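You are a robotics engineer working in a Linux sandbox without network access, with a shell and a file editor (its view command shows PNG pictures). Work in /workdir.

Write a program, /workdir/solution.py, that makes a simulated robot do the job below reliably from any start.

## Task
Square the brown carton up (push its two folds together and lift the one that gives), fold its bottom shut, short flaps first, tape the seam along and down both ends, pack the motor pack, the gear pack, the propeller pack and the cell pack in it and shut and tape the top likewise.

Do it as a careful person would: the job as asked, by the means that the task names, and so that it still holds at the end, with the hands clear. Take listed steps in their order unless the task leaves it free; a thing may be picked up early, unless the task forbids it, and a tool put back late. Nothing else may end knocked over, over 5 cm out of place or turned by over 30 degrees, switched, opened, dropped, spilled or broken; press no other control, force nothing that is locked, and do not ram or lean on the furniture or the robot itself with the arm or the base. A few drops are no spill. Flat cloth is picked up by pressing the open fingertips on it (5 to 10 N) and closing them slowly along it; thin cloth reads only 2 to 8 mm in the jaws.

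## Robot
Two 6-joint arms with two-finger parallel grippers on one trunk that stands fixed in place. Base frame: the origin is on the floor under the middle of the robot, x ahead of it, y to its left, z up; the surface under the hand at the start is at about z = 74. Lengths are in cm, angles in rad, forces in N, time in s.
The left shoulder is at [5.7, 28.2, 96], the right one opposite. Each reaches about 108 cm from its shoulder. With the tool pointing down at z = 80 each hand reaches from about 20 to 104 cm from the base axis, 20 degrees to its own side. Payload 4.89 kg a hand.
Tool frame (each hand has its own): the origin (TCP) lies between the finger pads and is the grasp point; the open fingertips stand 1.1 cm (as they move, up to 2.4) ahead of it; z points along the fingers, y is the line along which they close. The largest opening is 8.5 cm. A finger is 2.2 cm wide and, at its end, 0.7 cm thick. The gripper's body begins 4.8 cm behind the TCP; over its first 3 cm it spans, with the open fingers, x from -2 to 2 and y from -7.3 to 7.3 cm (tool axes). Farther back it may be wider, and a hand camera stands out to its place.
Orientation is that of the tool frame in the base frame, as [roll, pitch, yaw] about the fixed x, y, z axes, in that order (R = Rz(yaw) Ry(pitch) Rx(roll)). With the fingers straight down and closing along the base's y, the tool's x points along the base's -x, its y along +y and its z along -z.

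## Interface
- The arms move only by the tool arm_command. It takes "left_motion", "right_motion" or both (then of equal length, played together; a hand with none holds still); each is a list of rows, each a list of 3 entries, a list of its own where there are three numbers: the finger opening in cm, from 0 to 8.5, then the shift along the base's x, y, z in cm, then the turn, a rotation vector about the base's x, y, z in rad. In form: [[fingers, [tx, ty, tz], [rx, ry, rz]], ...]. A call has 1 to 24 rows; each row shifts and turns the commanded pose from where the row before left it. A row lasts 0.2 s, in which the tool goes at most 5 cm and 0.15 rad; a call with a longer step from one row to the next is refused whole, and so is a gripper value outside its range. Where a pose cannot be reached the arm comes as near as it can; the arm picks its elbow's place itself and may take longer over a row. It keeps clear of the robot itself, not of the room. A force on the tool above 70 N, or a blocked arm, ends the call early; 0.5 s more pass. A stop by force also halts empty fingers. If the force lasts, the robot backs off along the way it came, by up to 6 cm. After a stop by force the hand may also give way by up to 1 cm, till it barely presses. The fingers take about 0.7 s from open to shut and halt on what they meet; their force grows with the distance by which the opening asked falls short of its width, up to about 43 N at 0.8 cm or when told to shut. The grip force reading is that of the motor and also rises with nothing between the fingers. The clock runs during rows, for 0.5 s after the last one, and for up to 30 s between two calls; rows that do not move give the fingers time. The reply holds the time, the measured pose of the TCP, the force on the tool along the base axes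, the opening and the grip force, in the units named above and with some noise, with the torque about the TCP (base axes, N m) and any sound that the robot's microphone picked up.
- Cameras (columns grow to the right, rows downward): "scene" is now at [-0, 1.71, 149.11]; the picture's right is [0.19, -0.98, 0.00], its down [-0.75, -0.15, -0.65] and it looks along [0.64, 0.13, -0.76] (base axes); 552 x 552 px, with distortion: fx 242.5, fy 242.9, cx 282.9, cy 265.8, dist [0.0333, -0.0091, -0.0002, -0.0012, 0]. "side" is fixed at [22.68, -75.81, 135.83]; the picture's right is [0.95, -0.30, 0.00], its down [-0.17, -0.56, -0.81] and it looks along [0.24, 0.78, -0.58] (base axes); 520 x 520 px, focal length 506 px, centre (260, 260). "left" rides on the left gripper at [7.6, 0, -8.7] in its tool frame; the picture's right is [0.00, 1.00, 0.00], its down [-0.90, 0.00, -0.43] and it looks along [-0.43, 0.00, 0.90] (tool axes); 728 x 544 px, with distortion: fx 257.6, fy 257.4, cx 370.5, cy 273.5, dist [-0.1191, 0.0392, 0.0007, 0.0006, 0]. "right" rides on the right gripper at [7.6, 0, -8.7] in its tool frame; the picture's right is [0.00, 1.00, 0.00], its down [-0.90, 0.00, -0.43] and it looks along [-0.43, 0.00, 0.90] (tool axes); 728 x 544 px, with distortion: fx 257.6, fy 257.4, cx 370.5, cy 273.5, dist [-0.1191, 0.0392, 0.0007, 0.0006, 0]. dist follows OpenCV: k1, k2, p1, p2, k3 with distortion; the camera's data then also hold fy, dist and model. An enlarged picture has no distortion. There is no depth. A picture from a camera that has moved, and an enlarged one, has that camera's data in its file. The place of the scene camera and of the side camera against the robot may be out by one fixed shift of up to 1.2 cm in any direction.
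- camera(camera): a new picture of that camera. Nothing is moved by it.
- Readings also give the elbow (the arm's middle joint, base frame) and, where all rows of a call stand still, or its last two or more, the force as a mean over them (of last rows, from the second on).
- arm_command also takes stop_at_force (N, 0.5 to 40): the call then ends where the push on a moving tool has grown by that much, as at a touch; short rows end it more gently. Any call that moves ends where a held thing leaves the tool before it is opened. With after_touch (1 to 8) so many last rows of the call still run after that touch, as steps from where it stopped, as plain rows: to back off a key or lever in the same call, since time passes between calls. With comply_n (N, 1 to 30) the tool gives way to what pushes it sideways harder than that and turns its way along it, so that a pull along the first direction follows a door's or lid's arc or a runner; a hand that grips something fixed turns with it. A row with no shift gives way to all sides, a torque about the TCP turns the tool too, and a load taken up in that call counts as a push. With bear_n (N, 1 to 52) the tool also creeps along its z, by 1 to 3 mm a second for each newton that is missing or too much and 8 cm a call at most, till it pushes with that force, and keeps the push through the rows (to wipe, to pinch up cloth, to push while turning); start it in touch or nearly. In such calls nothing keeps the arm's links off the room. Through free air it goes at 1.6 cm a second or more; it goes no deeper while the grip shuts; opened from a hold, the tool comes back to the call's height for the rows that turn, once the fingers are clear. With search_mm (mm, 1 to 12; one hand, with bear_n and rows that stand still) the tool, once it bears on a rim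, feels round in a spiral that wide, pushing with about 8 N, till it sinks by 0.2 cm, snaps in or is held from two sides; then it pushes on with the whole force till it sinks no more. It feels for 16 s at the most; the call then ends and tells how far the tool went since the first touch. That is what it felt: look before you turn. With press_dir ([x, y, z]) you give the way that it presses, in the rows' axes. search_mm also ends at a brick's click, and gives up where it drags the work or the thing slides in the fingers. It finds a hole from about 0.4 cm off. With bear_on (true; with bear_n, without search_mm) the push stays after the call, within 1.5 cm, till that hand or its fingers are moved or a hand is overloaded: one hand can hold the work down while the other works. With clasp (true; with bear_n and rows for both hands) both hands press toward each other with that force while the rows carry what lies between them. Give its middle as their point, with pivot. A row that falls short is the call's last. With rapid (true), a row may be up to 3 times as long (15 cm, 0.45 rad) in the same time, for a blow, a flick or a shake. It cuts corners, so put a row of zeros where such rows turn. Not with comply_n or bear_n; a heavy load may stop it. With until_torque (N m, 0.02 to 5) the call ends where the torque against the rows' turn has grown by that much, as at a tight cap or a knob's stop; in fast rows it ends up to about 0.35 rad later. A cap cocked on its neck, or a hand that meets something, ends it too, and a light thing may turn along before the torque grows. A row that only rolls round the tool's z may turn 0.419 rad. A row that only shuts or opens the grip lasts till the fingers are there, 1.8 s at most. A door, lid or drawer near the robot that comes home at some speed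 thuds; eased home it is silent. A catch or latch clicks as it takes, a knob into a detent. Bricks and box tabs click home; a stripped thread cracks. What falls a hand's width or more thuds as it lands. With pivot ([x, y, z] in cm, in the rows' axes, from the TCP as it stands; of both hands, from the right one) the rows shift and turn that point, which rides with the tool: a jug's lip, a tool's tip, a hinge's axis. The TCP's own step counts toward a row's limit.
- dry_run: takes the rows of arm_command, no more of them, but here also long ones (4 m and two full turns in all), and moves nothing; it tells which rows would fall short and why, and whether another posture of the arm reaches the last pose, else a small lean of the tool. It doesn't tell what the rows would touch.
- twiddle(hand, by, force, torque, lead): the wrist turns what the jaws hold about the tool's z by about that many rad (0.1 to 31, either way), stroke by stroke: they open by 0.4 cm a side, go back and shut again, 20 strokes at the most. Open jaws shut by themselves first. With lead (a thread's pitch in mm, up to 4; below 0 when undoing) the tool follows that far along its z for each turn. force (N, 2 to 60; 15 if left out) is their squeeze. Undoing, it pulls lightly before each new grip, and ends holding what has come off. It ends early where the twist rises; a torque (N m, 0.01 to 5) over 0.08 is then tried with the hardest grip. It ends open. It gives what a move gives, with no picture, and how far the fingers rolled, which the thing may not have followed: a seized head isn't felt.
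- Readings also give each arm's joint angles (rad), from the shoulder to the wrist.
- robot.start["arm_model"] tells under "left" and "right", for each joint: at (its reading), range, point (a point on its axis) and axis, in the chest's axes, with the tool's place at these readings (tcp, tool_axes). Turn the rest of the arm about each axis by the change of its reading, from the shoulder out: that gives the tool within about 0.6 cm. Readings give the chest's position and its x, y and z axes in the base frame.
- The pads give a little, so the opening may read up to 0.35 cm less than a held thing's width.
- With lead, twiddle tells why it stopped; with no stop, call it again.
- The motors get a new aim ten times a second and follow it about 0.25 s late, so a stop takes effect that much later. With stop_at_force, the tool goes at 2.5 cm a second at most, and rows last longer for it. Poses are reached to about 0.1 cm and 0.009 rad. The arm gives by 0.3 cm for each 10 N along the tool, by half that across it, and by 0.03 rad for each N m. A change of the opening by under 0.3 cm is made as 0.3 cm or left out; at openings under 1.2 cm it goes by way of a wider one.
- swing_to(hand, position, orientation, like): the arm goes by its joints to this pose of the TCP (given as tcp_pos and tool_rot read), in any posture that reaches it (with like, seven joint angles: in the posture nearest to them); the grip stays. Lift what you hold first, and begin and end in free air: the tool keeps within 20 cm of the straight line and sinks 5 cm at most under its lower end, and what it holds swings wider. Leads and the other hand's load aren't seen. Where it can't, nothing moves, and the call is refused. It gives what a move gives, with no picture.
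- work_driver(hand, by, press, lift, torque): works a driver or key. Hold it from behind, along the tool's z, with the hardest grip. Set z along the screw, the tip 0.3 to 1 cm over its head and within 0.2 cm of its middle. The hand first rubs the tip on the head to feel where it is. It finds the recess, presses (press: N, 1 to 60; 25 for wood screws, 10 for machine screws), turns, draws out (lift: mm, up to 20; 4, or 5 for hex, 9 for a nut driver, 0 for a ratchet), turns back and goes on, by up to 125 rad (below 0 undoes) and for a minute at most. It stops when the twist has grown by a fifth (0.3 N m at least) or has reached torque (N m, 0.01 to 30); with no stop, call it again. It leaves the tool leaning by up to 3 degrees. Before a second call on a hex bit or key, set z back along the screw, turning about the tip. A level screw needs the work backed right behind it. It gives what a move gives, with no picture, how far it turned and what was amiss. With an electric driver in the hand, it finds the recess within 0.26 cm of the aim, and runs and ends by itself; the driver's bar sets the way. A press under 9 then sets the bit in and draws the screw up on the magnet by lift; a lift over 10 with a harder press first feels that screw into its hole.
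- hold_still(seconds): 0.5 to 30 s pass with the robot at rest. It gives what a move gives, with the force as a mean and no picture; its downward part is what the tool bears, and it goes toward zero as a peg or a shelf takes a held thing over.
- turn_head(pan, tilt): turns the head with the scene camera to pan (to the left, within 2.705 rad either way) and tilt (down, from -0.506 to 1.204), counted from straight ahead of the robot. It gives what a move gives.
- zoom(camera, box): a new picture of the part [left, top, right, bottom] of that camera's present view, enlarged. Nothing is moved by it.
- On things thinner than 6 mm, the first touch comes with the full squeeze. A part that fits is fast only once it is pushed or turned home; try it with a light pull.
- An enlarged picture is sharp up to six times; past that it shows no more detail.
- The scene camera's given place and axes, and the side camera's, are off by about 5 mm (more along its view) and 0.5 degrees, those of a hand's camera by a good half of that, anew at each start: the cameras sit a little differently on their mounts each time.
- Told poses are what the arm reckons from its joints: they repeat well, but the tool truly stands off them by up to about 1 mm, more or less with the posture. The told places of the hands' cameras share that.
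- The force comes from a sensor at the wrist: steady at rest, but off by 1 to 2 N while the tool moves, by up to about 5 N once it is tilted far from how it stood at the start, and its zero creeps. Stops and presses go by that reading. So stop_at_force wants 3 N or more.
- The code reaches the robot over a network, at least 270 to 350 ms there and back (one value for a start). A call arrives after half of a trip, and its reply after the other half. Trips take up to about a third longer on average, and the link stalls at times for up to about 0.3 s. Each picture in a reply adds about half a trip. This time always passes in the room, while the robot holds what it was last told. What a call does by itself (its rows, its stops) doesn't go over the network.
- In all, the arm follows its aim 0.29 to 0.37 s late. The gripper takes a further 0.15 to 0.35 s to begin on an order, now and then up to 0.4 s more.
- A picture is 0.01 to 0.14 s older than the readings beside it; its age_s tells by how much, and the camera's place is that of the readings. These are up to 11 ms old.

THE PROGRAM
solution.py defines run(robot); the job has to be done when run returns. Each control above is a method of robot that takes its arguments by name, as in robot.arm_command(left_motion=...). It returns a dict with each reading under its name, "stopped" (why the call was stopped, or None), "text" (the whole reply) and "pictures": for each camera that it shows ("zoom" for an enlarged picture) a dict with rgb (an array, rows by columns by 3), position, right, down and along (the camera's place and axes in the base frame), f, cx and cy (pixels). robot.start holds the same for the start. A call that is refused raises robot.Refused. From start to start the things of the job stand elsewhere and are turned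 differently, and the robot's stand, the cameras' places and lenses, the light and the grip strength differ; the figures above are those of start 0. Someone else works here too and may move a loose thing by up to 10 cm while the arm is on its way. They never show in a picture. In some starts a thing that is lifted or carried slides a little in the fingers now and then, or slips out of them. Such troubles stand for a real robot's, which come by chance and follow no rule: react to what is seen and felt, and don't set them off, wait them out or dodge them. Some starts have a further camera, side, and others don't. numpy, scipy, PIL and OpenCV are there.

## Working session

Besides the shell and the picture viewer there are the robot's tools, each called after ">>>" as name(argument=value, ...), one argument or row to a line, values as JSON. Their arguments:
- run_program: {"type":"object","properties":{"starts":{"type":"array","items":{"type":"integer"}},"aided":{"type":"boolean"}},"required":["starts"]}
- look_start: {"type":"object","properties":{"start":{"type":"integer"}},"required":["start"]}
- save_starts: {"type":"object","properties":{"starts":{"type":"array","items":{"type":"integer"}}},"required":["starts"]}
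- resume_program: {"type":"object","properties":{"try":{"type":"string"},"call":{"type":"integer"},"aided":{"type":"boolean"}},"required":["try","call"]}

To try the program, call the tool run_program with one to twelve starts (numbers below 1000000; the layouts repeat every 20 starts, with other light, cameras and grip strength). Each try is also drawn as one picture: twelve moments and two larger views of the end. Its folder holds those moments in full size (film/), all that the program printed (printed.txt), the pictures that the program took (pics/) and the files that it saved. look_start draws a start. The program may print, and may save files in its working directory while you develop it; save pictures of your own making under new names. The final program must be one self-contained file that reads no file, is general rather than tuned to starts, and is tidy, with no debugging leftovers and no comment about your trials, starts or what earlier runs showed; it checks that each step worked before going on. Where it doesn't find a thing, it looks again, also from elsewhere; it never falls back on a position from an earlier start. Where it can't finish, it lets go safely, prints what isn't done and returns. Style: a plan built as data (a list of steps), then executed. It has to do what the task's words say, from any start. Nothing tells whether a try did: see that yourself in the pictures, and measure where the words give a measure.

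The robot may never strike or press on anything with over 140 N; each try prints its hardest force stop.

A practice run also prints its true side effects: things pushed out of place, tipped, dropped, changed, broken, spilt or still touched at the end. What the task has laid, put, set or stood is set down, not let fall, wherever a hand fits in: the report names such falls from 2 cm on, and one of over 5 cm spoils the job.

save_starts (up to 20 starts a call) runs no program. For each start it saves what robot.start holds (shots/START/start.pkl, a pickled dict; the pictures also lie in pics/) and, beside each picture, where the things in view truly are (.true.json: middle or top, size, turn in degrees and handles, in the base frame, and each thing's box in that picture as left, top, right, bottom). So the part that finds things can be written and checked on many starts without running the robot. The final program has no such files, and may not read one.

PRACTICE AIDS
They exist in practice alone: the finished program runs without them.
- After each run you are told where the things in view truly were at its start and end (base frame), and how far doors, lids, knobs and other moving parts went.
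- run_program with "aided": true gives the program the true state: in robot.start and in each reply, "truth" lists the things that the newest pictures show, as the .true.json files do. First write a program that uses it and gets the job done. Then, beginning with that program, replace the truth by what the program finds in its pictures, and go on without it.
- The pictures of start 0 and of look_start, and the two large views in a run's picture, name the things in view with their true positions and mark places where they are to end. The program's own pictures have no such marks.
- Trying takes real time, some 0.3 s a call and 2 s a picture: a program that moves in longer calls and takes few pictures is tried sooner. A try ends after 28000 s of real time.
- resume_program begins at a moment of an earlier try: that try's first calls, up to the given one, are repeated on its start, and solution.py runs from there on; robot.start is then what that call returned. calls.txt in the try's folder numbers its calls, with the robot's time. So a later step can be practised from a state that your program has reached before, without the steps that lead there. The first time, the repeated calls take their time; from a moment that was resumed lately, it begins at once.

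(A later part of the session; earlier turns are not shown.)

```bash
cd /workdir; cat src/b_sight.py
```

```text
# ------------------------------------------------------------------ sight

DIRECTIONS = 12
COLOURS = ("brown", "other", "pale", "dark", "red", "orange", "green", "blue")
WOOD = vec(0.80, 0.68, 0.50)
AJAR = 0.5    # an end of the carton whose flaps have been bent and have sprung back part way


def ramp(value, low, high):
    return np.clip((value - low) / (high - low), 0, 1)


def colour_maps(rgb):
    """How well each pixel fits each of COLOURS, with the table's wood as the reference colour."""
    hue, sat, value = cv2.split(cv2.cvtColor(rgb, cv2.COLOR_RGB2HSV))
    wood = (abs(hue - 33) < 14) & (abs(sat - 0.4) < 0.24) & (value > 0.45)
    if wood.mean() > 0.03:
        rgb = rgb * (WOOD / np.median(rgb[wood], 0)).astype(np.float32)
    hue, sat, value = cv2.split(cv2.cvtColor(rgb, cv2.COLOR_RGB2HSV))

    def near(middle, width):
        return ramp(abs((hue - middle + 180) % 360 - 180), width + 6, width)

    brown = near(34, 11) * ramp(sat, 0.18, 0.27) * ramp(sat, 0.72, 0.6) * ramp(value, 0.42, 0.56)
    lit = ramp(value, 0.12, 0.22)
    return [brown, 1 - brown, ramp(sat, 0.3, 0.18) * ramp(value, 0.55, 0.7), ramp(sat, 0.4, 0.25) * ramp(value, 0.7, 0.5),
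            near(355, 15) * ramp(sat, 0.2, 0.45) * lit, near(27, 10) * ramp(sat, 0.52, 0.68) * lit,
            near(145, 32) * ramp(sat, 0.08, 0.3) * lit, near(218, 18) * ramp(sat, 0.2, 0.45) * lit]


def edge_maps(rgb):
    """The strength of edges, from 0 to 1, for each direction in which they may run."""
    shade = np.log(cv2.GaussianBlur(rgb, (0, 0), 1.0) + 0.06)
    shade += 1.5 * (shade - shade.mean(-1, keepdims=True))
    gx, gy = cv2.Sobel(shade, -1, 1, 0), cv2.Sobel(shade, -1, 0, 1)
    xx, xy, yy = dot(gx, gx), dot(gx, gy), dot(gy, gy)
    noise = 3 * np.median(np.sqrt(xx + yy)) + 0.05
    maps = []
    for angle in np.arange(DIRECTIONS) * 180 / DIRECTIONS:
        along = np.abs(xx * cos(angle) ** 2 + yy * sin(angle) ** 2 + xy * sin(2 * angle))
        strength = np.maximum(0, np.sqrt(np.abs(xx + yy - along)) - 1.5 * np.sqrt(along))
        maps.append(strength / (strength + noise))
    return maps


def gripper_hulls(pose, opening):
    """Corners of the parts of a gripper that stand in its own camera's view."""
    inner, tip = opening / 2 - 0.25, finger_reach(opening) + 0.3
    finger = [(x, inner + y, tip - z) for x in (-1.4, 1.4) for y, z in ((0, 0), (1.2, 0), (0, 4.6), (2.6, 4.6))]
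    links = [(x, y, z) for x in (-2.2, 2.2)
             for y, z in ((inner, tip - 4), (inner + 2.6, tip - 4.6), (7.2, -7), (7.2, -9), (0.3, -8))]
    body = [(x, y, z) for x in (-3.9, 3.9) for y in (-3.9, 3.9) for z in (-5.3, -10)]
    return [carried(pose, np.array(part) * (1, side, 1)) for part in (finger, links, body) for side in (1, -1)]


class View:
    """A picture without distortion, and what may be read from it beside the robot's balls and hulls."""

    def __init__(self, picture, balls=(), hulls=()):
        self.position = np.array(picture["position"], float)
        self.axes = np.array([picture[name] for name in ("right", "down", "along")], float)
        self.f, self.cx, self.cy = picture["f"], picture["cx"], picture["cy"]
        rgb = np.ascontiguousarray(picture["rgb"])
        if picture.get("dist") is not None:
            ideal, real = (np.array([[self.f, 0, self.cx], [0, fy, self.cy], [0, 0, 1]])
                           for fy in (self.f, picture.get("fy", self.f)))
            rgb = cv2.undistort(rgb, real, np.array(picture["dist"], float), None, ideal)
        self.rgb = rgb.astype(np.float32) / 255
        self.filled = cv2.erode((rgb.max(-1) > 0).astype(np.uint8), np.ones((5, 5)), borderValue=0)
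        self.open = self.filled.copy()
        for points in hulls:
            cv2.fillConvexPoly(self.open, cv2.convexHull(self.pixels(points).astype(np.int32)), 0)
        for *centre, radius in balls:
            right, down, depth = self.axes @ (centre - self.position)
            if depth > 2 * radius:
                middle = int(self.cx + self.f * right / depth), int(self.cy + self.f * down / depth)
                cv2.circle(self.open, middle, int(self.f * radius / depth), 0, -1)
        self.edges, self.colours = edge_maps(self.rgb), colour_maps(self.rgb)

    def pixels(self, points):
        local = (points - self.position) @ self.axes.T
        return self.f * local[..., :2] / np.maximum(local[..., 2:], 1) + (self.cx, self.cy)

    def shades(self, points):
        """At each point, how much more red than blue there is and the log of the brightness; NaN out of view."""
        red, green, blue = cv2.split(cv2.blur(self.rgb, (3, 3)))
        u, v = self.pixels(points).astype(np.float32).T[:, None]
        return np.array([cv2.remap(np.where(self.open, shade, np.float32("nan")), u, v, cv2.INTER_NEAREST, borderValue=math.nan)[0]
                         for shade in ((red - blue) / (red + blue + 0.05), np.log(red + green + blue + 0.1))])

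    def sheet(self, slack):
        """All maps, one below the other, widened by so many pixels. What is usual counts as zero."""
        edges, colours = self.edges, self.colours
        if slack >= 1:
            kernel = np.ones((2 * int(slack) + 1,) * 2)
            edges = [cv2.GaussianBlur(cv2.dilate(m, kernel), (0, 0), slack / 2) for m in edges]
            colours = [cv2.GaussianBlur(m, (0, 0), slack / 2) for m in colours]
        wide = (int(30 + 8 * slack),) * 2
        return np.vstack([1.5 * (m - cv2.blur(m, wide)) - 0.1 for m in edges] + [m - 0.5 for m in colours]).astype(np.float32)


class Look:
    """How a thing looks: marks on its edges and coloured patches, in its own frame, true within the slack."""

    def __init__(self, slack=0.0):
        self.marks, self.slack = np.zeros((0, 14), np.float32), slack

    def add(self, points, tangents, faces, kind, weight):
        rows = np.zeros((len(points), 14), np.float32)
        rows[:, :3], rows[:, 3:6], rows[:, 6:12], rows[:, 12], rows[:, 13] = \
            points, tangents, np.ravel(faces), kind, weight / len(points)
        self.marks = np.vstack([self.marks, rows])
        return self

    def line(self, start, end, weight=1.0, faces=(Z, Z), count=8):
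        start, end = vec(*start), vec(*end)
        points = start + np.outer((np.arange(count) + 0.5) / count, end - start)
        return self.add(points, unit(end - start), faces, -1, weight)

    def outline(self, corners, weight=1.0, count=8):
        for start, end in zip(corners, corners[1:] + corners[:1]):
            self.line(start, end, weight, count=count)
        return self

    def circle(self, middle, radius, weight=1.0):
        return self.add(ring(middle, radius), cross(Z, ring((0, 0, 0), 1)), (Z, Z), -1, weight)

    def box(self, length, width, bottom, top, x=0.0, y=0.0, rim=1.0, rest=1.0, count=8):
        """The edges of a box. Each of them shows where one of its two faces does."""
        corners = [vec(sx * length / 2 + x, sy * width / 2 + y, 0) for sx, sy in ((1, -1), (1, 1), (-1, 1), (-1, -1))]
        low, high, normals = Z * bottom, Z * top, [X, Y, -X, -Y]
        for i, normal in enumerate(normals):
            start, end = corners[i], corners[(i + 1) % 4]
            self.line(start + high, end + high, rim, count=count)
            self.line(start + low, end + low, rest, (normal, normal), count)
            self.line(start + low, start + high, rest * min(1, (top - bottom) / width), (normal, normals[i - 1]), count)
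        return self

    def placed(self, frame):
        self.marks[:, :12] = (self.marks[:, :12].reshape(-1, 3) @ frame[:3, :3].T).reshape(-1, 12)
        self.marks[:, :3] += frame[:3, 3]
        return self

    def patch(self, colour, points, weight=1.0, face=Z):
        return self.add(np.array(points, float), X, (face, face), COLOURS.index(colour), weight)

    def evidence(self, view, sheet, around, spots):
        """For each spot (x, y, z, yaw) in the frame around: how well the marks in view fit, and their weight."""
        spots = spots.astype(np.float32)
        c, s = np.cos(np.radians(spots[:, 3])), np.sin(np.radians(spots[:, 3]))
        turns = np.stack([c, -s, 0 * c, s, c, 0 * c, 0 * c, 0 * c, 0 * c + 1], -1).reshape(-1, 3, 3)
        origins = (spots[:, :3] - carried(np.linalg.inv(around), view.position)).astype(np.float32)
        axes = (view.axes @ around[:3, :3]).astype(np.float32)
        points, tangents, face, other_face = np.split(self.marks[:, :12].T, 4)
        x, y, depth = (axes @ turns @ points + (origins @ axes.T)[:, :, None]).transpose(1, 0, 2)
        tx, ty, tz = (axes @ turns @ tangents).transpose(1, 0, 2)
        x, y = x / np.maximum(depth, 1), y / np.maximum(depth, 1)
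        direction = np.rint(np.arctan2(ty - y * tz, tx - x * tz) * (DIRECTIONS / np.pi)).astype(np.int32) % DIRECTIONS
        layer = np.where(self.marks[:, 12] < 0, direction, DIRECTIONS + self.marks[:, 12])
        height, width = view.open.shape
        u, v = np.clip(view.cx + view.f * x, 0, width - 1), np.clip(view.cy + view.f * y, 0, height - 1)
        eye = -(origins[:, None] @ turns)[:, 0]
        facing = np.maximum(*(eye @ normal - (points * normal).sum(0) for normal in (face, other_face))) > 0.1 * depth
        weights = self.marks[:, 13] * (facing & (depth > 1) & (view.open[v.astype(np.int32), u.astype(np.int32)] > 0))
        values = cv2.remap(sheet, u.astype(np.float32), (v + layer * height).astype(np.float32), cv2.INTER_LINEAR)
        return np.array([(values * weights).sum(1), weights.sum(1)])

    def fit(self, views, around, spots, slack):
        """The evidence of all views at each spot, forgiving so many cm."""
        total = np.zeros((2, len(spots)))
        middle = carried(around, spots[:, :3].mean(0) + self.marks[:, :3].mean(0))
        for view in views:
            sheet = view.sheet(min(slack * view.f / np.linalg.norm(middle - view.position), 20))
            for i in range(0, len(spots), 8000):
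                total[:, i:i + 8000] += self.evidence(view, sheet, around, spots[i:i + 8000])
        return total

    def find(self, views, around, reach, swing, step, rise=0.0, share=0.5):
        """The best pose within reach, rise and swing of another, and its fit, which is above 0 for a likeness.

        The fit is less where not even this share of the marks is in view.
        """
        radius = np.linalg.norm(self.marks[:, :2], axis=1).mean()
        cell = vec(step, step, step, min(15.0, math.degrees(step / radius)))
        counts = np.ceil(vec(reach, reach, rise, swing) / cell)
        spots = lattice(*counts) * cell
        for keep in (60, 30, 12, 6, 4, 3, 2, 1):
            fitting, seen = self.fit(views, around, spots, max(cell[0] / 2, self.slack))
            order = np.argsort(-fitting)[:keep]
            if cell[0] < 0.06 or keep == 1:
                best = order[0]
                return (around @ shift(*spots[best, :3]) @ spin("z", spots[best, 3]),
                        fitting[best] / max(seen[best], share * self.marks[:, 13].sum()))
            cell /= 2
            spots = np.unique((spots[order, None] + lattice(*2 * np.sign(counts)) * cell).reshape(-1, 4).round(4), axis=0)


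def lattice(*counts):
    return np.stack(np.meshgrid(*(np.arange(-n, n + 1) for n in counts)), -1).reshape(-1, len(counts))


def ring(middle, radius, count=16):
    return vec(*middle) + radius * np.array([[cos(a), sin(a), 0] for a in np.arange(count) * 360 / count])


def grid(xs, ys, z):
    return [(x, y, z) for x in xs for y in ys]


def corners_of(length, width, z):
    return [(sx * length / 2, sy * width / 2, z) for sx, sy in ((1, -1), (1, 1), (-1, 1), (-1, -1))]


def fingertips_look(opening):
    """In the tool's frame, as the hand's own camera sees them."""
    look, tip, behind = Look(), finger_reach(opening) - 0.2, (-Z, -Z)
    for inner, outer in ((opening / 2, opening / 2 + 0.7), (-opening / 2, -opening / 2 - 0.7)):
        look.line((1.1, inner, tip), (1.1, outer, tip), 1, behind, 4).line((1.1, outer, tip), (1.1, outer, tip - 1), 0.5, behind)
        look.line((-1.1, inner, tip), (1.1, inner, tip), 1, behind).line((-1.1, inner, tip), (-1.1, inner, tip - 3), 1, behind)
    return look


def flat_carton_look():
    """Its x points from the fold that gives to the fold that stays; the slots lie nearer to that one."""
    look = Look().line((18, -12, 0.7), (18, 12, 0.7), 1.5).line((-18, -12, 1.25), (-18, 12, 1.25), 1.5)
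    for side in (1, -1):
        look.line((-18, side * 12.1, 1.25), (3, side * 12.1, 1.25)).line((3, side * 12, 1.25), (18, side * 12, 0.7))
        look.line((3, side * 5, 1.25), (3, side * 12, 1.25), count=4)
        look.line((-18, side * 4.4, 1.25), (3, side * 4.4, 1.25), 0.7).line((3, side * 4.1, 1.25), (18, side * 4.1, 0.7), 0.7)
    return look.patch("brown", grid((-16, -6, 6, 16), (-10, 0, 10), 1) + grid((-20, 20), (-10, 0, 10), 0), 4)


def carton_look(stages, bends=(0, 0, 0)):
    """With the bottom toward +y and the top toward -y. Each end has 0, 1 or 2 pairs of flaps folded.

    At an end that is AJAR, the short flaps, the first long one and the second have these bends.
    """
    look = Look(0.1)
    for side in (1, -1):
        x, z = side * X, side * Z
        for other in (1, -1):
            look.line((side * 10.7, -4.4, other * 7.7), (side * 10.7, 4.4, other * 7.7), 1.2, (x, other * Z))
        for end, stage in zip((1, -1), stages):
            def short_edge(out, at, weight, face):
                look.line((side * out, end * at, -7), (side * out, end * at, 7), weight, (x, face))

            def long_edge(out, at, weight, face):
                look.line((-10.3, end * at, side * out), (10.3, end * at, side * out), weight, (z, face), 12)

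            short, long = (bends[0], bends[1 if side == end else 2]) if stage == AJAR else (0, 0)
            if stage < 1:
                out, at = 10.8 - 7.5 * sin(short), 4.2 + 7.5 * cos(short)
                short_edge(10.85, 4.2, 0.5, x)
                short_edge(out, at, 1, end * Y)
                for across in (7.15, -7.15):
                    look.line((side * 10.85, end * 4.5, across), (side * out, end * at, across), 0.6, (x, x), 5)
            else:
                short_edge(10.65, 4.4 + 0.15 * stage, 1, end * Y if stage == 2 else x)
            if stage < 2:
                out, at = 7.8 - 7.5 * sin(long), 4.55 + 7.5 * cos(long)
                long_edge(7.85, 4.55, 0.6, z)
                long_edge(out, at, 1.3, end * Y)
                for along in (10.4, -10.4):
                    look.line((along, end * 4.8, side * 7.85), (along, end * at, side * out), 0.6, (z, z), 5)
            else:
                long_edge(7.75, 4.8, 1.5, end * Y)
                for across, weight in ((0.1, 0.5), (2.4, 0.6)):    # the seam, or the tape's edge
                    look.line((-10.3, end * 4.9, side * across), (10.3, end * 4.9, side * across), weight, (end * Y,) * 2, 12)
                look.patch("brown", [(side * 7, end * 4.9, across) for across in (-5.5, 5.5)], 0.6, end * Y)
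        look.patch("brown", grid((-8, -3, 3, 8), (-3, 3), side * 7.85), 1, z)
    return look


def tray_look():
    look = Look().outline(corners_of(19, 25, 1.4))
    look.patch("dark", grid((-8.3, 8.3), (-11, -5, 0, 5, 11), 0.8) + grid((-4, 0, 4), (-11.5, 11.5), 0.8), 3)
    return look.patch("brown", grid((-12, 12), (-10, 0, 10), 0) + grid((-6, 6), (-15, 15), 0), 3)


def leaflet_look():
    """Its origin is the middle of its front edge, and its x points to its back."""
    look = Look().outline([(0, -21, 0), (0, 21, 0), (13.4, 21, 26.5), (13.4, -21, 26.5)])
    look.patch("pale", [(13.4 * k, y, 26.5 * k) for k in (0.04, 0.44, 0.85) for y in (-20, -10, 0, 10, 20)], 3)
    return look.patch("brown", grid((-2,), (-18, -9, 0, 9, 18), 0), 2)


def table_edge_look():
    """Its origin lies on the table's edge, and its x points onto the table."""
    look, along = Look().line((0, -35, 0), (0, 35, 0), count=15), range(-35, 36, 5)
    return look.patch("brown", grid((2, 5, 10), along, 0), 1.5).patch("other", grid((-4, -8), along, 0))


def gun_look():
    """Its origin lies under the handle, and its x points to the nose."""
    hub = (13.05, 2.65, 5.8)
    look = Look().circle(hub, 3.5, 2).circle(hub, 5.3).box(13, 2.2, 1.4, 4.4, x=0.6, rim=0.5, rest=0.5)
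    look.patch("blue", ring(hub, 2.4)).patch("orange", ring(hub, 4.5))
    return look.patch("blue", grid(np.linspace(-5, 5, 8), (0,), 3.5), 2)


def grasp_seen(view, tool, grasp):
    """The hand's pose in the frame of the gun that it holds, from the outline of the blue handle, and the fit.

    Since the given grasp, the gun may have slid along its handle and turned about the pads.
    """
    normals = unit(np.array([point for point in lattice(2, 2, 2) if abs(point).max() == 2], float))
    handle = np.sign(normals + 1e-9) * (6.15, 0.75, 1.15) + 0.35 * normals + (0.6, 0, 2.9)
    red, _, blue = cv2.split(view.rgb)

    def grasp_at(slide, turn, aside):
        return shift(*grasp[:3, 3] - (slide, aside, 0)) @ spin("y", -turn) @ shift(*-grasp[:3, 3]) @ grasp

    def fit(seat, slopes):
        pixels = view.pixels(carried(tool @ np.linalg.inv(grasp_at(*seat)), handle))
        hull = cv2.convexHull(pixels.astype(np.float32))[:, 0]
        hull = np.vstack([hull, hull[:1]])
        gone = np.append(0, np.linalg.norm(np.diff(hull, axis=0), axis=1).cumsum())
        u, v = (np.interp(np.linspace(0, gone[-1], 161), gone, side).astype(np.float32) for side in hull.T)
        inward = unit(np.stack([-np.gradient(v), np.gradient(u)], -1))
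        return np.tanh(dot(cv2.remap(slopes, u[None], v[None], cv2.INTER_LINEAR)[0], inward)).mean() * gone[-1] / 850

    cell = vec(0.2, 1.2, 0.1)
    seats = lattice(10, 8, 0) * cell + (0.8, 6, 0)
    for blur in (6, 3, 2, 1.5):
        blueness = cv2.GaussianBlur((blue - red) / (blue + red + 0.1), (0, 0), blur)
        slopes = np.dstack(np.gradient(blueness)[::-1]) * view.filled[..., None] * np.float32(blur / 0.06)
        fits = np.array([fit(seat, slopes) - 0.01 * abs(seat[0]) for seat in seats])
        best, cell = seats[np.argsort(-fits)[:3]], cell / 2
        seats = np.unique((best[:, None] + lattice(2, 2, 2) * cell).reshape(-1, 3).round(4), axis=0)
    return grasp_at(*best[0, :2], 0), fits.max()


def pack_look(colour, length, width, height):
    top = 0.4 + height
    look = Look().box(length, width, 0.4, top, rest=0.4, count=5)
    border = grid(np.linspace(-0.4, 0.4, 5) * length, (0.15 - width / 2, width / 2 - 0.15), top)
    look.patch(colour, border + grid((0.15 - length / 2, length / 2 - 0.15), (-1.5, 0, 1.5), top), 5)
    return look.patch("pale", grid((-2, 0, 2), (-0.7, 0, 0.7), top), 1.5)


PACKS = {"motor pack": ("red", 7.5, 4.8, 3.0), "gear pack": ("blue", 8.5, 5.2, 2.6),
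         "propeller pack": ("green", 8.0, 5.5, 2.4), "cell pack": ("orange", 6.2, 5.2, 3.2)}
GUN = "tape gun"
LOOKS = {GUN: gun_look(), **{name: pack_look(*kind) for name, kind in PACKS.items()}}
```

```bash
cd /workdir; cat src/c_ways.py; cat src/e_plan.py
```

```text
# ------------------------------------------------------------------ the hands' ways
#
# The carton's frame lies on the table under its middle, with x along its long walls, toward
# the left hand. The left hand works on the +x and +y sides, the right hand on the other two.

END = {"left": 1, "right": -1}
HALF_LENGTH, HALF_WIDTH, BOARD, FLAP = 10.5, 7.5, 0.35, 7.5
SHORT_HINGE, LONG_HINGE = 4.2, 4.55
LYING, BOTTOM_UP, UPRIGHT = 7.85, 12.15, 4.73    # the height of the walls' middle
OPEN = 8.5


def between(start, end, share):
    """A level pose on the way from one to another."""
    a, b = spot_of(start), spot_of(end)
    b[2] = a[2] + (b[2] - a[2] + 180) % 360 - 180
    return place(*(a + (b - a) * share))


def sliding_legs(start, end, attitudes):
    """Both hands press on the flat carton and draw it over the table. Each has a bearing and a lean."""
    def both(*stations):
        return {hand: [touching(shift(*carried(pose, vec(8 * END[hand], 0, z))), (0, 0, 0), leaning(bearing, lean), 0, 1.1)
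                       for pose, z in stations] for hand, bearing, lean in zip(HANDS, attitudes[::2], attitudes[1::2])}

    return {"above": both((start, 9)), "near": both((start, 2.5)), "down": both((start, 2 * BOARD)),
            "slide": both(*((between(start, end, share), 2 * BOARD - 0.2) for share in np.linspace(0, 1, 7))),
            "leave": both((end, 9))}


def squaring_legs(flat, lean):
    """The left hand backs the fold that stays; a finger of the right one lifts the fold that gives."""
    def left(x, z, tilt=0):
        return touching(flat, (x, 0, z), leaning(0, tilt), 6, -1.1)

    def right(x, z, yaw=0):
        attitude = spin("z", -yaw) @ spin("x", lean + (15 - lean) * yaw / 180) @ leaning(180, 0)
        return touching(flat, (x, -0.4, z), attitude, 7.5, -1.1, -3.75)

    def staying_fold(angle):
        return 18.1 - 15 * min(1, 1 - cos(angle))

    def giving_fold(angle, stays_at):
        below = 0.1 + 0.9 * np.clip(angle / 45 - 1, 0, 1)
        x = stays_at - 21.2 - 0.5 * sin(angle) - 15 * cos(angle) + min(0, below * cos(angle) / sin(angle))
        return x, 15 * sin(angle) - below

    lift = {"left": [], "right": []}
    for angle, squeeze, tilt, yaw in ((6, 0.8, 0, 0), (10, 0.65, 0, 0), (15, 0.5, 0, 0), (20, 0.35, 0, 0),
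                                      (30, 0.2, 0, 0), (45, 0, 0, 0), (55, 0, 5, 0), (60, 0, 10, 30),
                                      (65, 0, 15, 60), (70, 0, 20, 90), (80, 0, 28, 90), (90, 0, 35, 90),
                                      (98, 0, 43, 90), (110, 0, 45, 90)):
        height = 0.25 + 2.2 * sin(tilt)
        slope = height * cos(angle) / sin(angle) if tilt else 0
        x, z = giving_fold(angle, staying_fold(angle))
        lift["left"].append(left(staying_fold(angle) - squeeze - slope, height, tilt))
        lift["right"].append(right(x + squeeze, z, yaw))
    low = 0.25 + 0.65 * sin(lean)
    return {"above": {"left": [left(19.3, 9)], "right": [right(-19.3, 9)]},
            "down": {"left": [left(19.3, 0.25)], "right": [right(-19.3, low)]},
            "squeeze": {"left": [left(17.2, 0.25)], "right": [right(-17.2, low)]},
            "lift": {hand: keys[:5] for hand, keys in lift.items()},
            "raise": {hand: keys[5:] for hand, keys in lift.items()},
            "make room": {"left": [left(6.1, 2.5, 45), left(13, 9, 40), left(23, 18, 15)]},
            "overbend": {"right": [right(*giving_fold(*at), 90) for at in ((118, 4.5), (126, 6), (134, 8), (136, 10.8))]},
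            "ease": {"right": [right(*giving_fold(angle, 10.5), 90) for angle in np.linspace(132, 96, 10)]
                     + [right(-11, 16, 90), right(-15, 22, 90)]}}


def clasp_key(hand, body, gap, lean, swing):
    """Two fingertips at an end wall of the carton, whose body frame lies in the walls' middle."""
    attitude = spin("x", swing) @ leaning(90 - 90 * END[hand], lean)
    return touching(body, (END[hand] * (HALF_LENGTH + gap), 0, 0), attitude, 6, -1.1)


def carry_bodies(start, end):
    """The body frames through which the carton is lifted, rolled about its length and set down."""
    roll = 90 * (end.turns - start.turns)

    def body(share):
        frame = spin("x", roll * share)
        lowest = carried(frame, start.outline())[:, 2].min()
        return between(start.pose, end.pose, share) @ shift(z=2.5 - lowest) @ frame

    return ([start.pose @ shift(z=start.height)] + [body(share) for share in np.linspace(0, 1, 10 if roll else 4)]
            + [end.pose @ shift(z=end.height + 0.1) @ spin("x", roll)])


def carry_legs(bodies, grips):
    """The grips are each hand's lean off its end wall, and its swing about the carton's length halfway."""
    roll = math.degrees(math.atan2(bodies[-1][2, 1], bodies[-1][2, 2]))

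    def both(*stations):
        return {hand: [clasp_key(hand, body, gap, lean, swing - roll / 2) for body, gap in stations]
                for hand, lean, swing in zip(HANDS, grips[::2], grips[1::2])}

    def off(leg):
        return {hand: [backed(keys[0], 7)] for hand, keys in leg.items()}

    return {"above": off(both((bodies[0], 4))), "beside": both((bodies[0], 4)), "near": both((bodies[0], 0.8)),
            "clasp": both((bodies[0], 0)), "carry": both(*((body, 0) for body in bodies[1:])),
            "let go": both((bodies[-1], 1.5)), "leave": off(both((bodies[-1], 4)))}


def short_flap_legs(carton, height):
    """Both hands fold the short flaps, pushing along one line so that the carton does not turn.

    The open left hand then rights itself, which puts a finger on each flap.
    """
    hinges = carton @ shift(z=height + SHORT_HINGE)

    def point(hand, angle, off, y=-2.0, radius=5.8):
        return END[hand] * (HALF_LENGTH - radius * sin(angle) + off * cos(angle)), y, radius * cos(angle) + off * sin(angle)

    def left(angle, y=-2.0, tilt=35, lean=0, press=0.0):
        off = 0.2 + 0.35 * abs(cos(angle + tilt)) + 1.1 * sin(lean) - press
        return touching(hinges, point("left", angle, off, y), spin("y", tilt) @ leaning(90, lean), OPEN, y=OPEN / 2 + 0.35)

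    def right(angle, press=0.0):
        off = 0.2 + 1.1 * abs(cos(angle + 35)) - press
        return touching(hinges, point("right", angle, off), leaning(195, 35), 0)

    angles = (0, 14, 28, 42, 56, 70, 84)
    return {"above": {"left": [raised(left(-18), 7)], "right": [raised(right(-18), 7)]},
            "down": {"left": [left(-18)], "right": [right(-18)]},
            "fold": {"left": [left(angle) for angle in angles] + [left(88)],
                     "right": [right(angle) for angle in angles] + [right(90, 0.4)]},
            "take over": {"left": [left(88, 0.5, 24, 4), left(88, 2.2, 10, 12), left(90, 2.2, 0, 12, 0.35)]},
            "leave": {"right": [backed(right(90), 4), raised(backed(right(90), 14), 4)]}}


def long_flap_legs(carton, height, right_lean=42, left_lean=42, yaw=-30):
    """A flap is led round by its edge, pressed toward its hinge, so that the carton does not slide.

    The left hand keeps the short flaps down till the first long one covers them, and ends with
    a finger on each long flap.
    """
    hinges = carton @ shift(z=height + LONG_HINGE)

    def key(hand, angle, radius, lean, x=0.0, off=0.2):
        along, opening, bearing, finger = (-9, 7, 90 + yaw, -3.8) if hand == "left" else (6, 4, -90, 0)
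        y = HALF_WIDTH - radius * sin(angle) + off * cos(angle)
        point = along, END[hand] * y, radius * cos(angle) + off * sin(angle)
        return touching(hinges, point, leaning(bearing, lean), opening, x, finger)

    def near(hand):
        return [key(hand, 0, 12, 25, off=3.5), key(hand, 0, 8.7, 25, off=1.1)]

    def by_edge(hand, lean):
        return [key(hand, angle, 7.71 - press, 25 + (lean - 25) * share) for angle, press, share in (
            (0, 0.35, 0), (6, 0.35, 0), (12, 0.35, 0), (20, 0.3, 0.1), (30, 0.25, 0.3), (40, 0.2, 0.6), (50, 0.1, 0.9))]

    def by_face(hand, lean, radius):
        keys = [key(hand, angle, at, lean, 1.1) for angle, at in ((58, 6.2), (72, 3.1 + radius / 2), (85, radius))]
        return keys + [key(hand, 90, radius, lean, 1.1, -0.2)]

    short_hold = touching(hinges, (0, 3, 11), leaning(90, 12), OPEN, 1.1)
    pressed = by_face("right", right_lean, 4.5)[-1]
    return {"first above": {"right": near("right")[:1]},
            "first": {"right": near("right")[1:] + by_edge("right", right_lean)},
            "make room": {"left": [short_hold, near("left")[0]]},
            "first down": {"right": by_face("right", right_lean, 4.5)},
            "second": {"left": near("left")[1:] + by_edge("left", left_lean) + by_face("left", left_lean, 5.6)},
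            "leave": {"right": [raised(pressed, 2), raised(backed(pressed, 8), 5)]}}


GUN_AXIS, ROLLER, ROLLER_RADIUS = 2.9, (23.55, -3.35), 1.2
GUN_BALLS = np.array([[-4.3, 0, GUN_AXIS, 1.9], [-1, 0, GUN_AXIS, 1.9], [19.5, -1, GUN_AXIS, 2.9], [23, -2.5, GUN_AXIS, 2.7]]
                     + [[*middle, 2.9] for middle in ring((13.05, 2.65, GUN_AXIS), 2.9, 6)])
TAPE_LEG = 5.8
WALL = HALF_LENGTH + BOARD / 2 + ROLLER_RADIUS


def gun_grasp(lean):
    """The hand's pose in the gun's frame: on the handle, close to the roll, leaning away from it."""
    return shift(5.3 - 2.4 * sin(lean), 0, GUN_AXIS + 0.5) @ leaning(180, lean)


def gun_load(grasp):
    return np.column_stack([carried(np.linalg.inv(grasp), GUN_BALLS[:, :3]), GUN_BALLS[:, 3]])


def standing_keys(gun, grasp, draw, turn):
    """The gun is stood up, so that it hangs from the fingers. Its nose stays just off the table meanwhile."""
    return [(gun @ shift(4.5 - draw * share, 0, 0.8 + 20.3 * sin(72 * share)) @ spin("z", turn * share)
             @ spin("y", 72 * share) @ shift(-4.5) @ grasp, 0.0) for share in np.linspace(0, 1, 9)]


def taping_key(top, grasp, x, z, pitch):
    """The roller's axis at (x, z) of the carton's top frame, the handle so steeply ahead of it."""
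    gun = top @ shift(x, 0, z) @ spin("y", pitch) @ spin("x", 90) @ shift(-ROLLER[0], -ROLLER[1], -GUN_AXIS)
    return gun @ grasp, 0.0


def seam_hold_key(top):
    """The left hand with a finger on each long flap, at the seam's far end."""
    return touching(top, (-9, 1.9, 0), leaning(60, 42), 7, 1.1, -3.8)


def lane_hold_key(top):
    """The left hand on the flap beside the tape's lane."""
    return touching(top, (-3, 6.2, 0), leaning(90, 40), 6, 1.1)


def taping_outline(top, grasp):
    """The taping in a few keys, for planning."""
    rolling = [(14, 4, 87), (13, -TAPE_LEG, 95), (WALL, 0.5, 95), (6, 1.2, 86)]
    ending = [(-3, 1.2, 70), (-10.9, 1.2, 45), (-WALL, -0.3, 35), (-WALL, -TAPE_LEG, 35),
              (-WALL - 2, -TAPE_LEG, 53), (-WALL - 3, 4, 55)]
    return [{"left": [hold(top)], "right": [taping_key(top, grasp, *at) for at in stations]}
            for hold, stations in ((seam_hold_key, rolling), (lane_hold_key, rolling[-1:] + ending))]


def top_of(carton, height):
    return carton @ shift(z=height + LONG_HINGE + BOARD / 2)


def pack_grasp(height, width, depth):
    """The hand's pose in a pack's frame, with the fingertips so deep below its top."""
    return shift(z=height - depth + finger_reach(width)) @ leaning(0, 0)


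def gun_bodies(gun):
    roll = [(normal, normal * 5.3) for normal in ring((0, 0, 0), 1, 8)] + [(Z, Z * 5.8)]
    return [solid(gun @ shift(13.05, 2.65), roll), block(gun @ shift(1), 14, 3, 4.5), block(gun @ shift(21, -1.5), 8, 7, 5.6)]


def leaflet_body(leaflet):
    return solid(leaflet, [((-26.5, 0, 13.4), (0, 0, 0)), ((26.5, 0, 6), (20, 0, 0)), (Y, Y * 21), (-Y, -Y * 21),
                           (Z, Z * 26.5), (-X, (0, 0, 0))])


# ------------------------------------------------------------------ the plan

class Step:
    """After a failure these hands withdraw, and the plan goes on so many steps further back."""

    def __init__(self, what, action, *arguments, hands=HANDS, back=0):
        self.what, self.action, self.arguments, self.hands, self.back = what, action, arguments, hands, back


def closing(end, folds):
    return [Step(f"fold the {end}'s short flaps", Job.fold_short_flaps, folds),
            Step(f"fold the {end}'s long flaps", Job.fold_long_flaps, back=1),
            Step(f"see where the {end}'s seam lies", Job.see_seam, hands=["right"]),
            Step(f"take the tape gun for the {end}", Job.take_gun, hands=["right"], back=1),
            Step(f"tape the {end}", Job.tape, hands=["right"], back=2),
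            Step(f"put the tape gun back after the {end}", Job.put_gun_back, hands=["right"]),
            Step(f"check the {end}'s tape", Job.check_tape, back=4)]


PLAN = [
    Step("find the things", Job.survey),
    Step("choose where to work", Job.choose_places),
    Step("make room round the flat carton", Job.make_room),
    Step("square the carton up", Job.square_up, back=1),
    Step("turn it bottom up", Job.carry, "turning", 1),
    Step("set it down to work on", Job.carry, "bottom", 0),
    *closing("bottom", 0),
    Step("take the carton to where it can be turned", Job.carry, "turning", 0),
    Step("lay it on its side", Job.carry, "turning", 1),
    Step("stand it upright", Job.carry, "turning", 1),
    Step("set it down to pack", Job.carry, "top", 0),
    Step("find the packs", Job.find_packs),
    Step("pack the motor pack", Job.pack, "motor pack", 1, None, hands=["left"]),
    Step("pack the gear pack", Job.pack, "gear pack", -1, None, hands=["left"]),
    Step("pack the propeller pack", Job.pack, "propeller pack", 1, "motor pack", hands=["left"]),
    Step("pack the cell pack", Job.pack, "cell pack", -1, "gear pack", hands=["left"]),
    *closing("top", 2),
    Step("take the hands clear", Job.go_home),
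]
TRIES = 4


def run(robot):
    job, number, failures = Job(robot), 0, [0] * len(PLAN)
    while number < len(PLAN):
        step = PLAN[number]
        try:
            step.action(job, *step.arguments)
            number += 1
        except (Failure, robot.Refused) as failure:
            print(f"Could not {step.what}: {failure}.")
            failures[number] += 1
            with suppress(Failure, robot.Refused):
                job.withdraw(step.hands)
            if failures[number] == TRIES:
                with suppress(Failure, robot.Refused):
                    job.let_go()
                print("Not done: " + "; ".join(left.what for left in PLAN[number:]) + ".")
                return
            number -= step.back
    print("Done.")
```

```bash
cd /workdir; sed -n 1,330p src/d_job.py
```

```text
# ------------------------------------------------------------------ the carton's states

SPRUNG_BACK = [(0, 0, 0), (28, 0, 0), (55, 0, 0), (84, 0, 0), (55, 27, 0), (84, 27, 0), (55, 27, 27), (84, 27, 27)]


class Carton:
    """Where the carton is, how often it has been rolled by a quarter, and how many pairs of flaps are folded."""

    def __init__(self, pose, turns=None, folds=0):
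        self.pose, self.turns, self.folds = pose, turns, folds
        self.stages = min(folds, 2), max(folds - 2, 0)
        bottom, top = (UPRIGHT if stage == 2 else BOTTOM_UP for stage in self.stages)
        self.front, self.back, self.height, self.over = {
            None: (12.1, 12.1, 0, 1.3), 0: (bottom, top, LYING, LYING), 1: (LYING, LYING, top, bottom),
            2: (top, bottom, LYING, LYING), 3: (LYING, LYING, bottom, top)}[turns]
        self.length = 36.2 if turns is None else 21.7

    def at(self, pose, quarters=0):
        return Carton(pose, self.turns + quarters if quarters else self.turns, self.folds)

    def folded(self, folds):
        return Carton(self.pose, self.turns, folds)

    def body(self):
        frame = self.pose @ shift(y=(self.front - self.back) / 2)
        return block(frame, self.length, self.front + self.back, self.height + self.over)

    def outline(self):
        """Points on its outline, in the frame that lies in the middle of its walls."""
        return np.array([(x * self.length / 2, y, z) for x in (-1, 0, 1) for y in (self.front, 0, -self.back)
                         for z in (self.over, -self.height)])

    def looks(self):
        """The ways in which it may look. Its corners never stay quite square, least of all just after squaring."""
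        if self.turns is None:
            return [flat_carton_look()]
        looks = []
        for angle in (72, 79, 86) if self.turns == 0 else (87.5 if self.folds else 89.5,):
            skew = np.eye(4)
            skew[0, 2], skew[2, 2] = -cos(angle), sin(angle)
            frame = shift(z=self.height * sin(angle)) @ spin("x", 90 * self.turns) @ skew
            looks += [carton_look(self.stages, bends).placed(frame) for bends in SPRUNG_BACK[:None if AJAR in self.stages else 1]]
        return looks

    def find(self, views, reach, swing, step, share):
        """Flaps that are ajar are only guessed at, so less is asked of the fit then."""
        pose, fit = max((look.find(views, self.pose, reach, swing, step, share=share) for look in self.looks()),
                        key=lambda found: found[1])
        return pose, fit + 0.08 * (AJAR in self.stages)


# ------------------------------------------------------------------ the tape gun at work

class Roller:
    """Leads the gun by what its roller feels. A station is (x, z, pitch) in the frame of the carton's top.

    The tape sticks where the roller bears on it with some 4 N, and is heard to rip off the roll then.
    """

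    def __init__(self, arms, top, grasp):
        self.arms, self.top, self.grasp, self.at, self.free = arms, top, grasp, None, np.zeros(3)

    def move(self, *stations, step=0.8):
        self.arms.follow({"right": [taping_key(self.top, self.grasp, *at) for at in stations]}, step, 0.07)
        self.at = vec(*stations[-1])

    def push(self, normal):
        """The force with which a face bears on the roller; its normal is given as (x, z)."""
        return ((self.arms.force("right") - self.free) @ self.top[:3, :3])[::2] @ normal

    def corrected(self, station, normal, force, stiffness):
        """The station, set deeper or less deep by what the push now lacks."""
        return vec(*station) - np.append(normal, 0) * np.clip((force - self.push(normal)) / stiffness, -0.35, 0.35)

    def settle(self, normal, force, stiffness):
        """Goes deeper till the push is there, or till a fair push grows no more because the carton gives way."""
        last = -math.inf
        for _ in range(12):
            push = self.push(normal)
            if push > force - 1 or 3.5 < push < last + 0.2:
                return
            self.move(self.corrected(self.at, normal, force, stiffness))
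            last = push
        raise Failure("the roller found nothing firm to bear on")

    def tape_wall(self, end, start, stop, pitch):
        """Begins in the air, off the end wall."""
        normal, self.free = vec(end, 0), self.arms.force("right")
        for force in (6, 7.5, 9):
            self.arms.sounds.clear()
            self.move((end * (WALL + 0.3), start, pitch))
            self.settle(normal, force, 9)
            for z in np.linspace(start, stop, 4)[1:]:
                self.move(self.corrected((self.at[0], z, pitch), normal, force, 25))
            if "rip" in self.arms.sounds:
                return
            self.move((end * (WALL + 1), stop, pitch), (end * (WALL + 1), start, pitch), step=1.5)
        raise Failure("the tape did not take hold on the carton's end")

    def climb(self):
        """Goes on up the first wall and over its edge; higher if the roller catches there."""
        for z in np.arange(ROLLER_RADIUS + 0.5, 4, 0.5):
            self.move((self.at[0], z, 93), (HALF_LENGTH - 0.5, z, 90))
            if self.push(vec(1, 0)) < 2.5:
                return
        raise Failure("the roller did not get over the carton's edge")

    def tape_top(self, *stations):
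        normal = vec(0, 1)
        self.arms.sounds.clear()
        for x, pitch in stations:
            self.settle(normal, 6.5, 25)
            self.move(self.corrected((x, self.at[1], pitch), normal, 9, 45), step=1.0)
        if "rip" not in self.arms.sounds:
            raise Failure("the tape did not stick to the flaps")

    def cut(self):
        """Steepens the gun till its blade parts the tape, and takes it off the carton."""
        x, z, _ = self.at
        for pitch in (43, 49, 55, 61, 68):
            self.move((x - (pitch - 43) / 25, z, pitch))
            if "snap" in self.arms.sounds:
                self.move((x - 3, z, pitch), (x - 4, 4, 55), step=2.5)
                return
        raise Failure("the tape was not cut")


# ------------------------------------------------------------------ the job

HOME = {"left": (shift(42, 36, 120) @ leaning(180, 15), OPEN), "right": (shift(40, -48, 120) @ leaning(180, 15), OPEN)}
LIKE = 0.28    # the least fit of a look that counts as the thing
CREEP = {BOTTOM_UP: shift(-1) @ spin("z", 5), UPRIGHT: shift()}    # how the carton gives way as its short flaps are folded
USUAL_GRIPS, GRIP_SPREAD = (33, -10, 33, 12), (2.5, 15, 2.5, 15)
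USUAL_GUN, GUN_SPREAD = (26, 0, -15), (9, 6, 30)    # the hand's lean; how the gun is drawn back and turned


def viewing_key(point, distance, bearing, lean):
    """The key from which the hand's camera sees a point from so far, beside the fingers."""
    return shift(*point) @ leaning(bearing, lean) @ shift(distance * sin(8) - 7.6, 0, 8.7 - distance * cos(8)), OPEN


def first_keys(leg):
    return {hand: keys[0] for hand, keys in leg.items()}


def apart(pose, other, radius):
    """How far points at that radius move between two poses."""
    by, turn = difference(pose, other)
    return np.linalg.norm(by) + radius * np.linalg.norm(turn)


class Job:
    def __init__(self, robot):
        self.robot, self.arms = robot, Arms(robot)
        self.things, self.places, self.carton, self.grasp, self.picked_at = {}, {}, None, None, None
        self.mounts, self.unloaded = {hand: (np.zeros(3), 0.0) for hand in HANDS}, None

    # ---- seeing

    def views(self, *cameras):
        arms = self.arms
        balls, views = {}, []
        for hand in HANDS:
            centres, radii = balls_of(hand, joints_for(hand, arms.pose(hand)[None]), vec(arms.width(hand)), arms.loads[hand])
            balls[hand] = np.column_stack([centres[0], radii])
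        for camera in cameras:
            in_the_way = np.vstack([balls[hand][:WRIST_BALLS if hand == camera else None] for hand in HANDS])
            hulls = gripper_hulls(arms.pose(camera), arms.width(camera)) if camera in HANDS else ()
            views.append(View(self.robot.camera(camera=camera)["pictures"][camera], in_the_way, hulls))
            if camera in HANDS:
                views[-1].position -= arms.pose(camera)[:3, :3] @ self.mounts[camera][0]
        return views

    def calibrate(self, hand, picture):
        """The fingertips in a hand's picture show how far its camera is from where it is told to be."""
        pose = self.arms.pose(hand)
        seen, fit = fingertips_look(self.arms.width(hand)).find([View(picture)], pose, 1.0, 0, 0.16, rise=1.2)
        if fit > max(LIKE, self.mounts[hand][1]):
            self.mounts[hand] = carried(np.linalg.inv(pose), seen[:3, 3]), fit

    def fixtures(self, gun=True):
        bodies = [leaflet_body(self.things["leaflet"]), block(self.things["tray"], 19, 25, 3.8)]
        return bodies + (gun_bodies(self.things[GUN]) if gun and not self.arms.holds("right") else [])

    def travel(self, goals, *pace):
        self.arms.travel(goals, self.fixtures() + [self.carton.body()], *pace)

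    def go_and_view(self, hands, point, distance, bearings, lean, leeway=45):
        """Views of a point from these hands, each from about its bearing."""
        def keys(*settings):
            return {hand: viewing_key(point, distance, *settings[2 * i:2 * i + 2]) for i, hand in enumerate(hands)}

        bodies = self.fixtures() + [self.carton.body()]
        settings, _ = search(lambda *settings: room_along([{hand: [key] for hand, key in keys(*settings).items()}],
                                                          self.arms.keys, bodies),
                             [value for bearing in bearings for value in (bearing, lean)], [leeway, 10] * len(hands), 5, 30)
        self.travel(keys(*settings))
        return self.views(*hands)

    def survey(self):
        arms = self.arms
        for hand in HANDS:
            self.calibrate(hand, self.robot.start["pictures"][hand])
        arms.follow({hand: [raised(key, max(0, 114 - key[0][2, 3]))] for hand, key in arms.keys.items()}, 4.9)
        arms.travel(HOME, [block(place(130, 0, 0), 180, 300, 28)])
        wanted = {"flat": (flat_carton_look(), place(60, -20, 90), 42, 100, 1.5),
                  "tray": (tray_look(), place(60, 15, 0), 35, 90, 2),
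                  "leaflet": (leaflet_look(), place(75, -10, 0), 40, 70, 2.5),
                  GUN: (LOOKS[GUN], place(65, -55, 0), 45, 100, 1.5)}
        for pan in (-0.2, -0.6, 0.2):
            self.robot.turn_head(pan=pan, tilt=0.9)
            views = self.views("scene", *HANDS)
            for name, (look, *search_range) in list(wanted.items()):
                pose, fit = look.find(views[:1], *search_range)
                if fit > LIKE:
                    closer, fit = look.find(views[1:], pose, 3, 5, 0.6)
                    self.things[name] = closer if fit > LIKE else pose
                    del wanted[name]
            if not wanted:
                self.carton = Carton(self.things.pop("flat"))
                before = place(*spot_of(self.carton.pose) * (1, 1, 0) - (20, 0, 0))
                self.things["edge"], _ = table_edge_look().find(views, before, 20, 70, 3)
                return
        raise Failure("not found: " + ", ".join(wanted))

    def see_carton(self, free=HANDS, in_doubt=False):
        """Looks from where the hands are. Unless that clearly shows the expected, the free ones also look from higher up."""
        carton, views = self.carton, self.views(*HANDS)
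        pose, fit = carton.find(views, 6, 15, 1.0, 0.15)
        if in_doubt or fit < LIKE or apart(pose, carton.pose, 10) > 1.8:
            middle = carton.pose[:3, 3] + Z * (carton.height + carton.over)
            bearings = [yaw_of(carton.pose) + bearing for bearing in ((0, 180) if free == HANDS else (-105,))]
            views += self.go_and_view(free, middle, 36, bearings, 25)
            pose, fit = carton.find(views, 5, 12, 1.0, 0.3)
            if free == HANDS:
                elsewhere, better = carton.find(views, 15, 45, 1.2, 0.3)
                pose, fit = (elsewhere, better) if better > fit + 0.03 else (pose, fit)
            if fit < 0.6 * LIKE:
                raise Failure("the carton is not to be seen as it should be")
        self.carton = carton.at(pose)
        return apart(pose, carton.pose, 10)

    def see_thing(self, name, hand):
        """Looks from where the hand is, then from above the thing's last place, then all over the table."""
        look, known = LOOKS[name], self.things[name]
        middle = shift(*look.marks[:, :3].mean(0) * (1, 1, 0))

        def from_above(pose):
            views = self.go_and_view([hand], (pose @ middle)[:3, 3], 38, [180], 0)
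            return look.find(views, pose @ middle, 24, 180, 1.5 if name == GUN else 1.0)

        pose, fit = look.find(self.views(hand), known, 3, 10, 0.5, share=0.4)
        if fit < LIKE or apart(pose, known, 5) > 2.8:
            pose, fit = from_above(known)
        if fit < 0.9 * LIKE:
            self.travel({hand: HOME[hand]})
            self.robot.turn_head(pan=math.atan2(known[1, 3], known[0, 3]), tilt=0.9)
            pose, fit = from_above(look.find(self.views("scene"), known, 45, 180, 2)[0])
        if fit < 0.9 * LIKE:
            raise Failure(f"the {name} is not to be seen")
        self.things[name] = pose
        return apart(pose @ middle, known @ middle, 0)

    def approach(self, legs_for, see):
        """Goes to where the legs begin, and again till a look from there shows nothing new."""
        for _ in range(4):
            self.travel(first_keys(next(iter(legs_for().values()))))
            if see() < 2:
                return legs_for()
        raise Failure("what the hands went for is not where they looked for it")

    # ---- choosing places

    def standing_room(self, carton):
        """The carton's room among the other things, and on the table."""
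        points = carried(carton.pose @ shift(z=carton.height), carton.outline())
        return vec(distance_to(self.fixtures(), points).min() - 1,
                   carried(np.linalg.inv(self.things["edge"]), points)[:, 0].min() + 1)

    def standing_up_room(self, gun, grasp, carton, keys, draw, turn):
        way = standing_keys(gun, grasp, draw, turn)
        return room_along([{"right": [raised(way[0], 8), *way[::2]]}], keys, self.fixtures(gun=False) + [carton.body()],
                          {"right": gun_load(grasp)})

    def working_room(self, height, x, y, yaw, gun_lean, *standing):
        pose, grasp = place(x, y, yaw), gun_grasp(gun_lean)
        crept = pose @ CREEP[height]
        bodies, holding = self.fixtures(gun=False), {"right": gun_load(grasp)}
        legs = [*short_flap_legs(pose, height).values(), *long_flap_legs(crept, height).values()]
        return np.concatenate([self.standing_room(Carton(pose, 1)) - 2,
                               self.standing_up_room(self.things[GUN], grasp, Carton(pose, 1, 2), HOME, *standing),
                               room_along(legs, HOME, bodies),
                               room_along(taping_outline(top_of(crept, height), grasp), HOME, bodies, holding)])

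    def carrying_room(self, start, end, grips):
        bodies = carry_bodies(start, end)
        points = np.vstack([carried(body, start.outline()) for body in bodies])
        return np.append(room_along(carry_legs(bodies, grips).values(), HOME, self.fixtures()),
                         distance_to(self.fixtures(), points).min() - 1)

    def turning_room(self, x, y, yaw, *grips):
        stances = [Carton(place(x, y, yaw), turns, 2) for turns in (1, 2, 3)]
        return np.concatenate([self.standing_room(stance) for stance in stances]
                              + [self.carrying_room(stances[i], stances[i + 1], grips[4 * i:4 * i + 4]) for i in (0, 1)])

    def squaring_room(self, pose, lean, *grips):
        squared = Carton(pose, 0)
        return np.concatenate([room_along(squaring_legs(pose, lean).values(), HOME, self.fixtures()),
                               self.carrying_room(squared, squared.at(self.places["turning"], 1), grips)])

    def choose_places(self):
        rooms = []
        for name, height, yaw in (("bottom", BOTTOM_UP, 52), ("top", UPRIGHT, 57)):
            settings, room = search(lambda *settings: self.working_room(height, *settings),
                                    (49, -21, yaw, *USUAL_GUN), (8, 10, 15, *GUN_SPREAD))
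            self.places[name] = place(*settings[:3])
            rooms.append(room)
        settings, room = search(self.turning_room, (*settings[:2], 92, *USUAL_GRIPS * 2), (7, 9, 15, *GRIP_SPREAD * 2), 10)
        self.places["turning"] = place(*settings[:3])
        if min(room, *rooms) < -1.5:
            raise Failure("there is no room to work on the carton")

    # ---- squaring and turning

    def room_to_square(self, pose):
        (lean, *_), room = search(lambda *settings: self.squaring_room(pose, *settings),
                                  (15, *USUAL_GRIPS), (5, *GRIP_SPREAD), 5, 24)
        return lean, room
```

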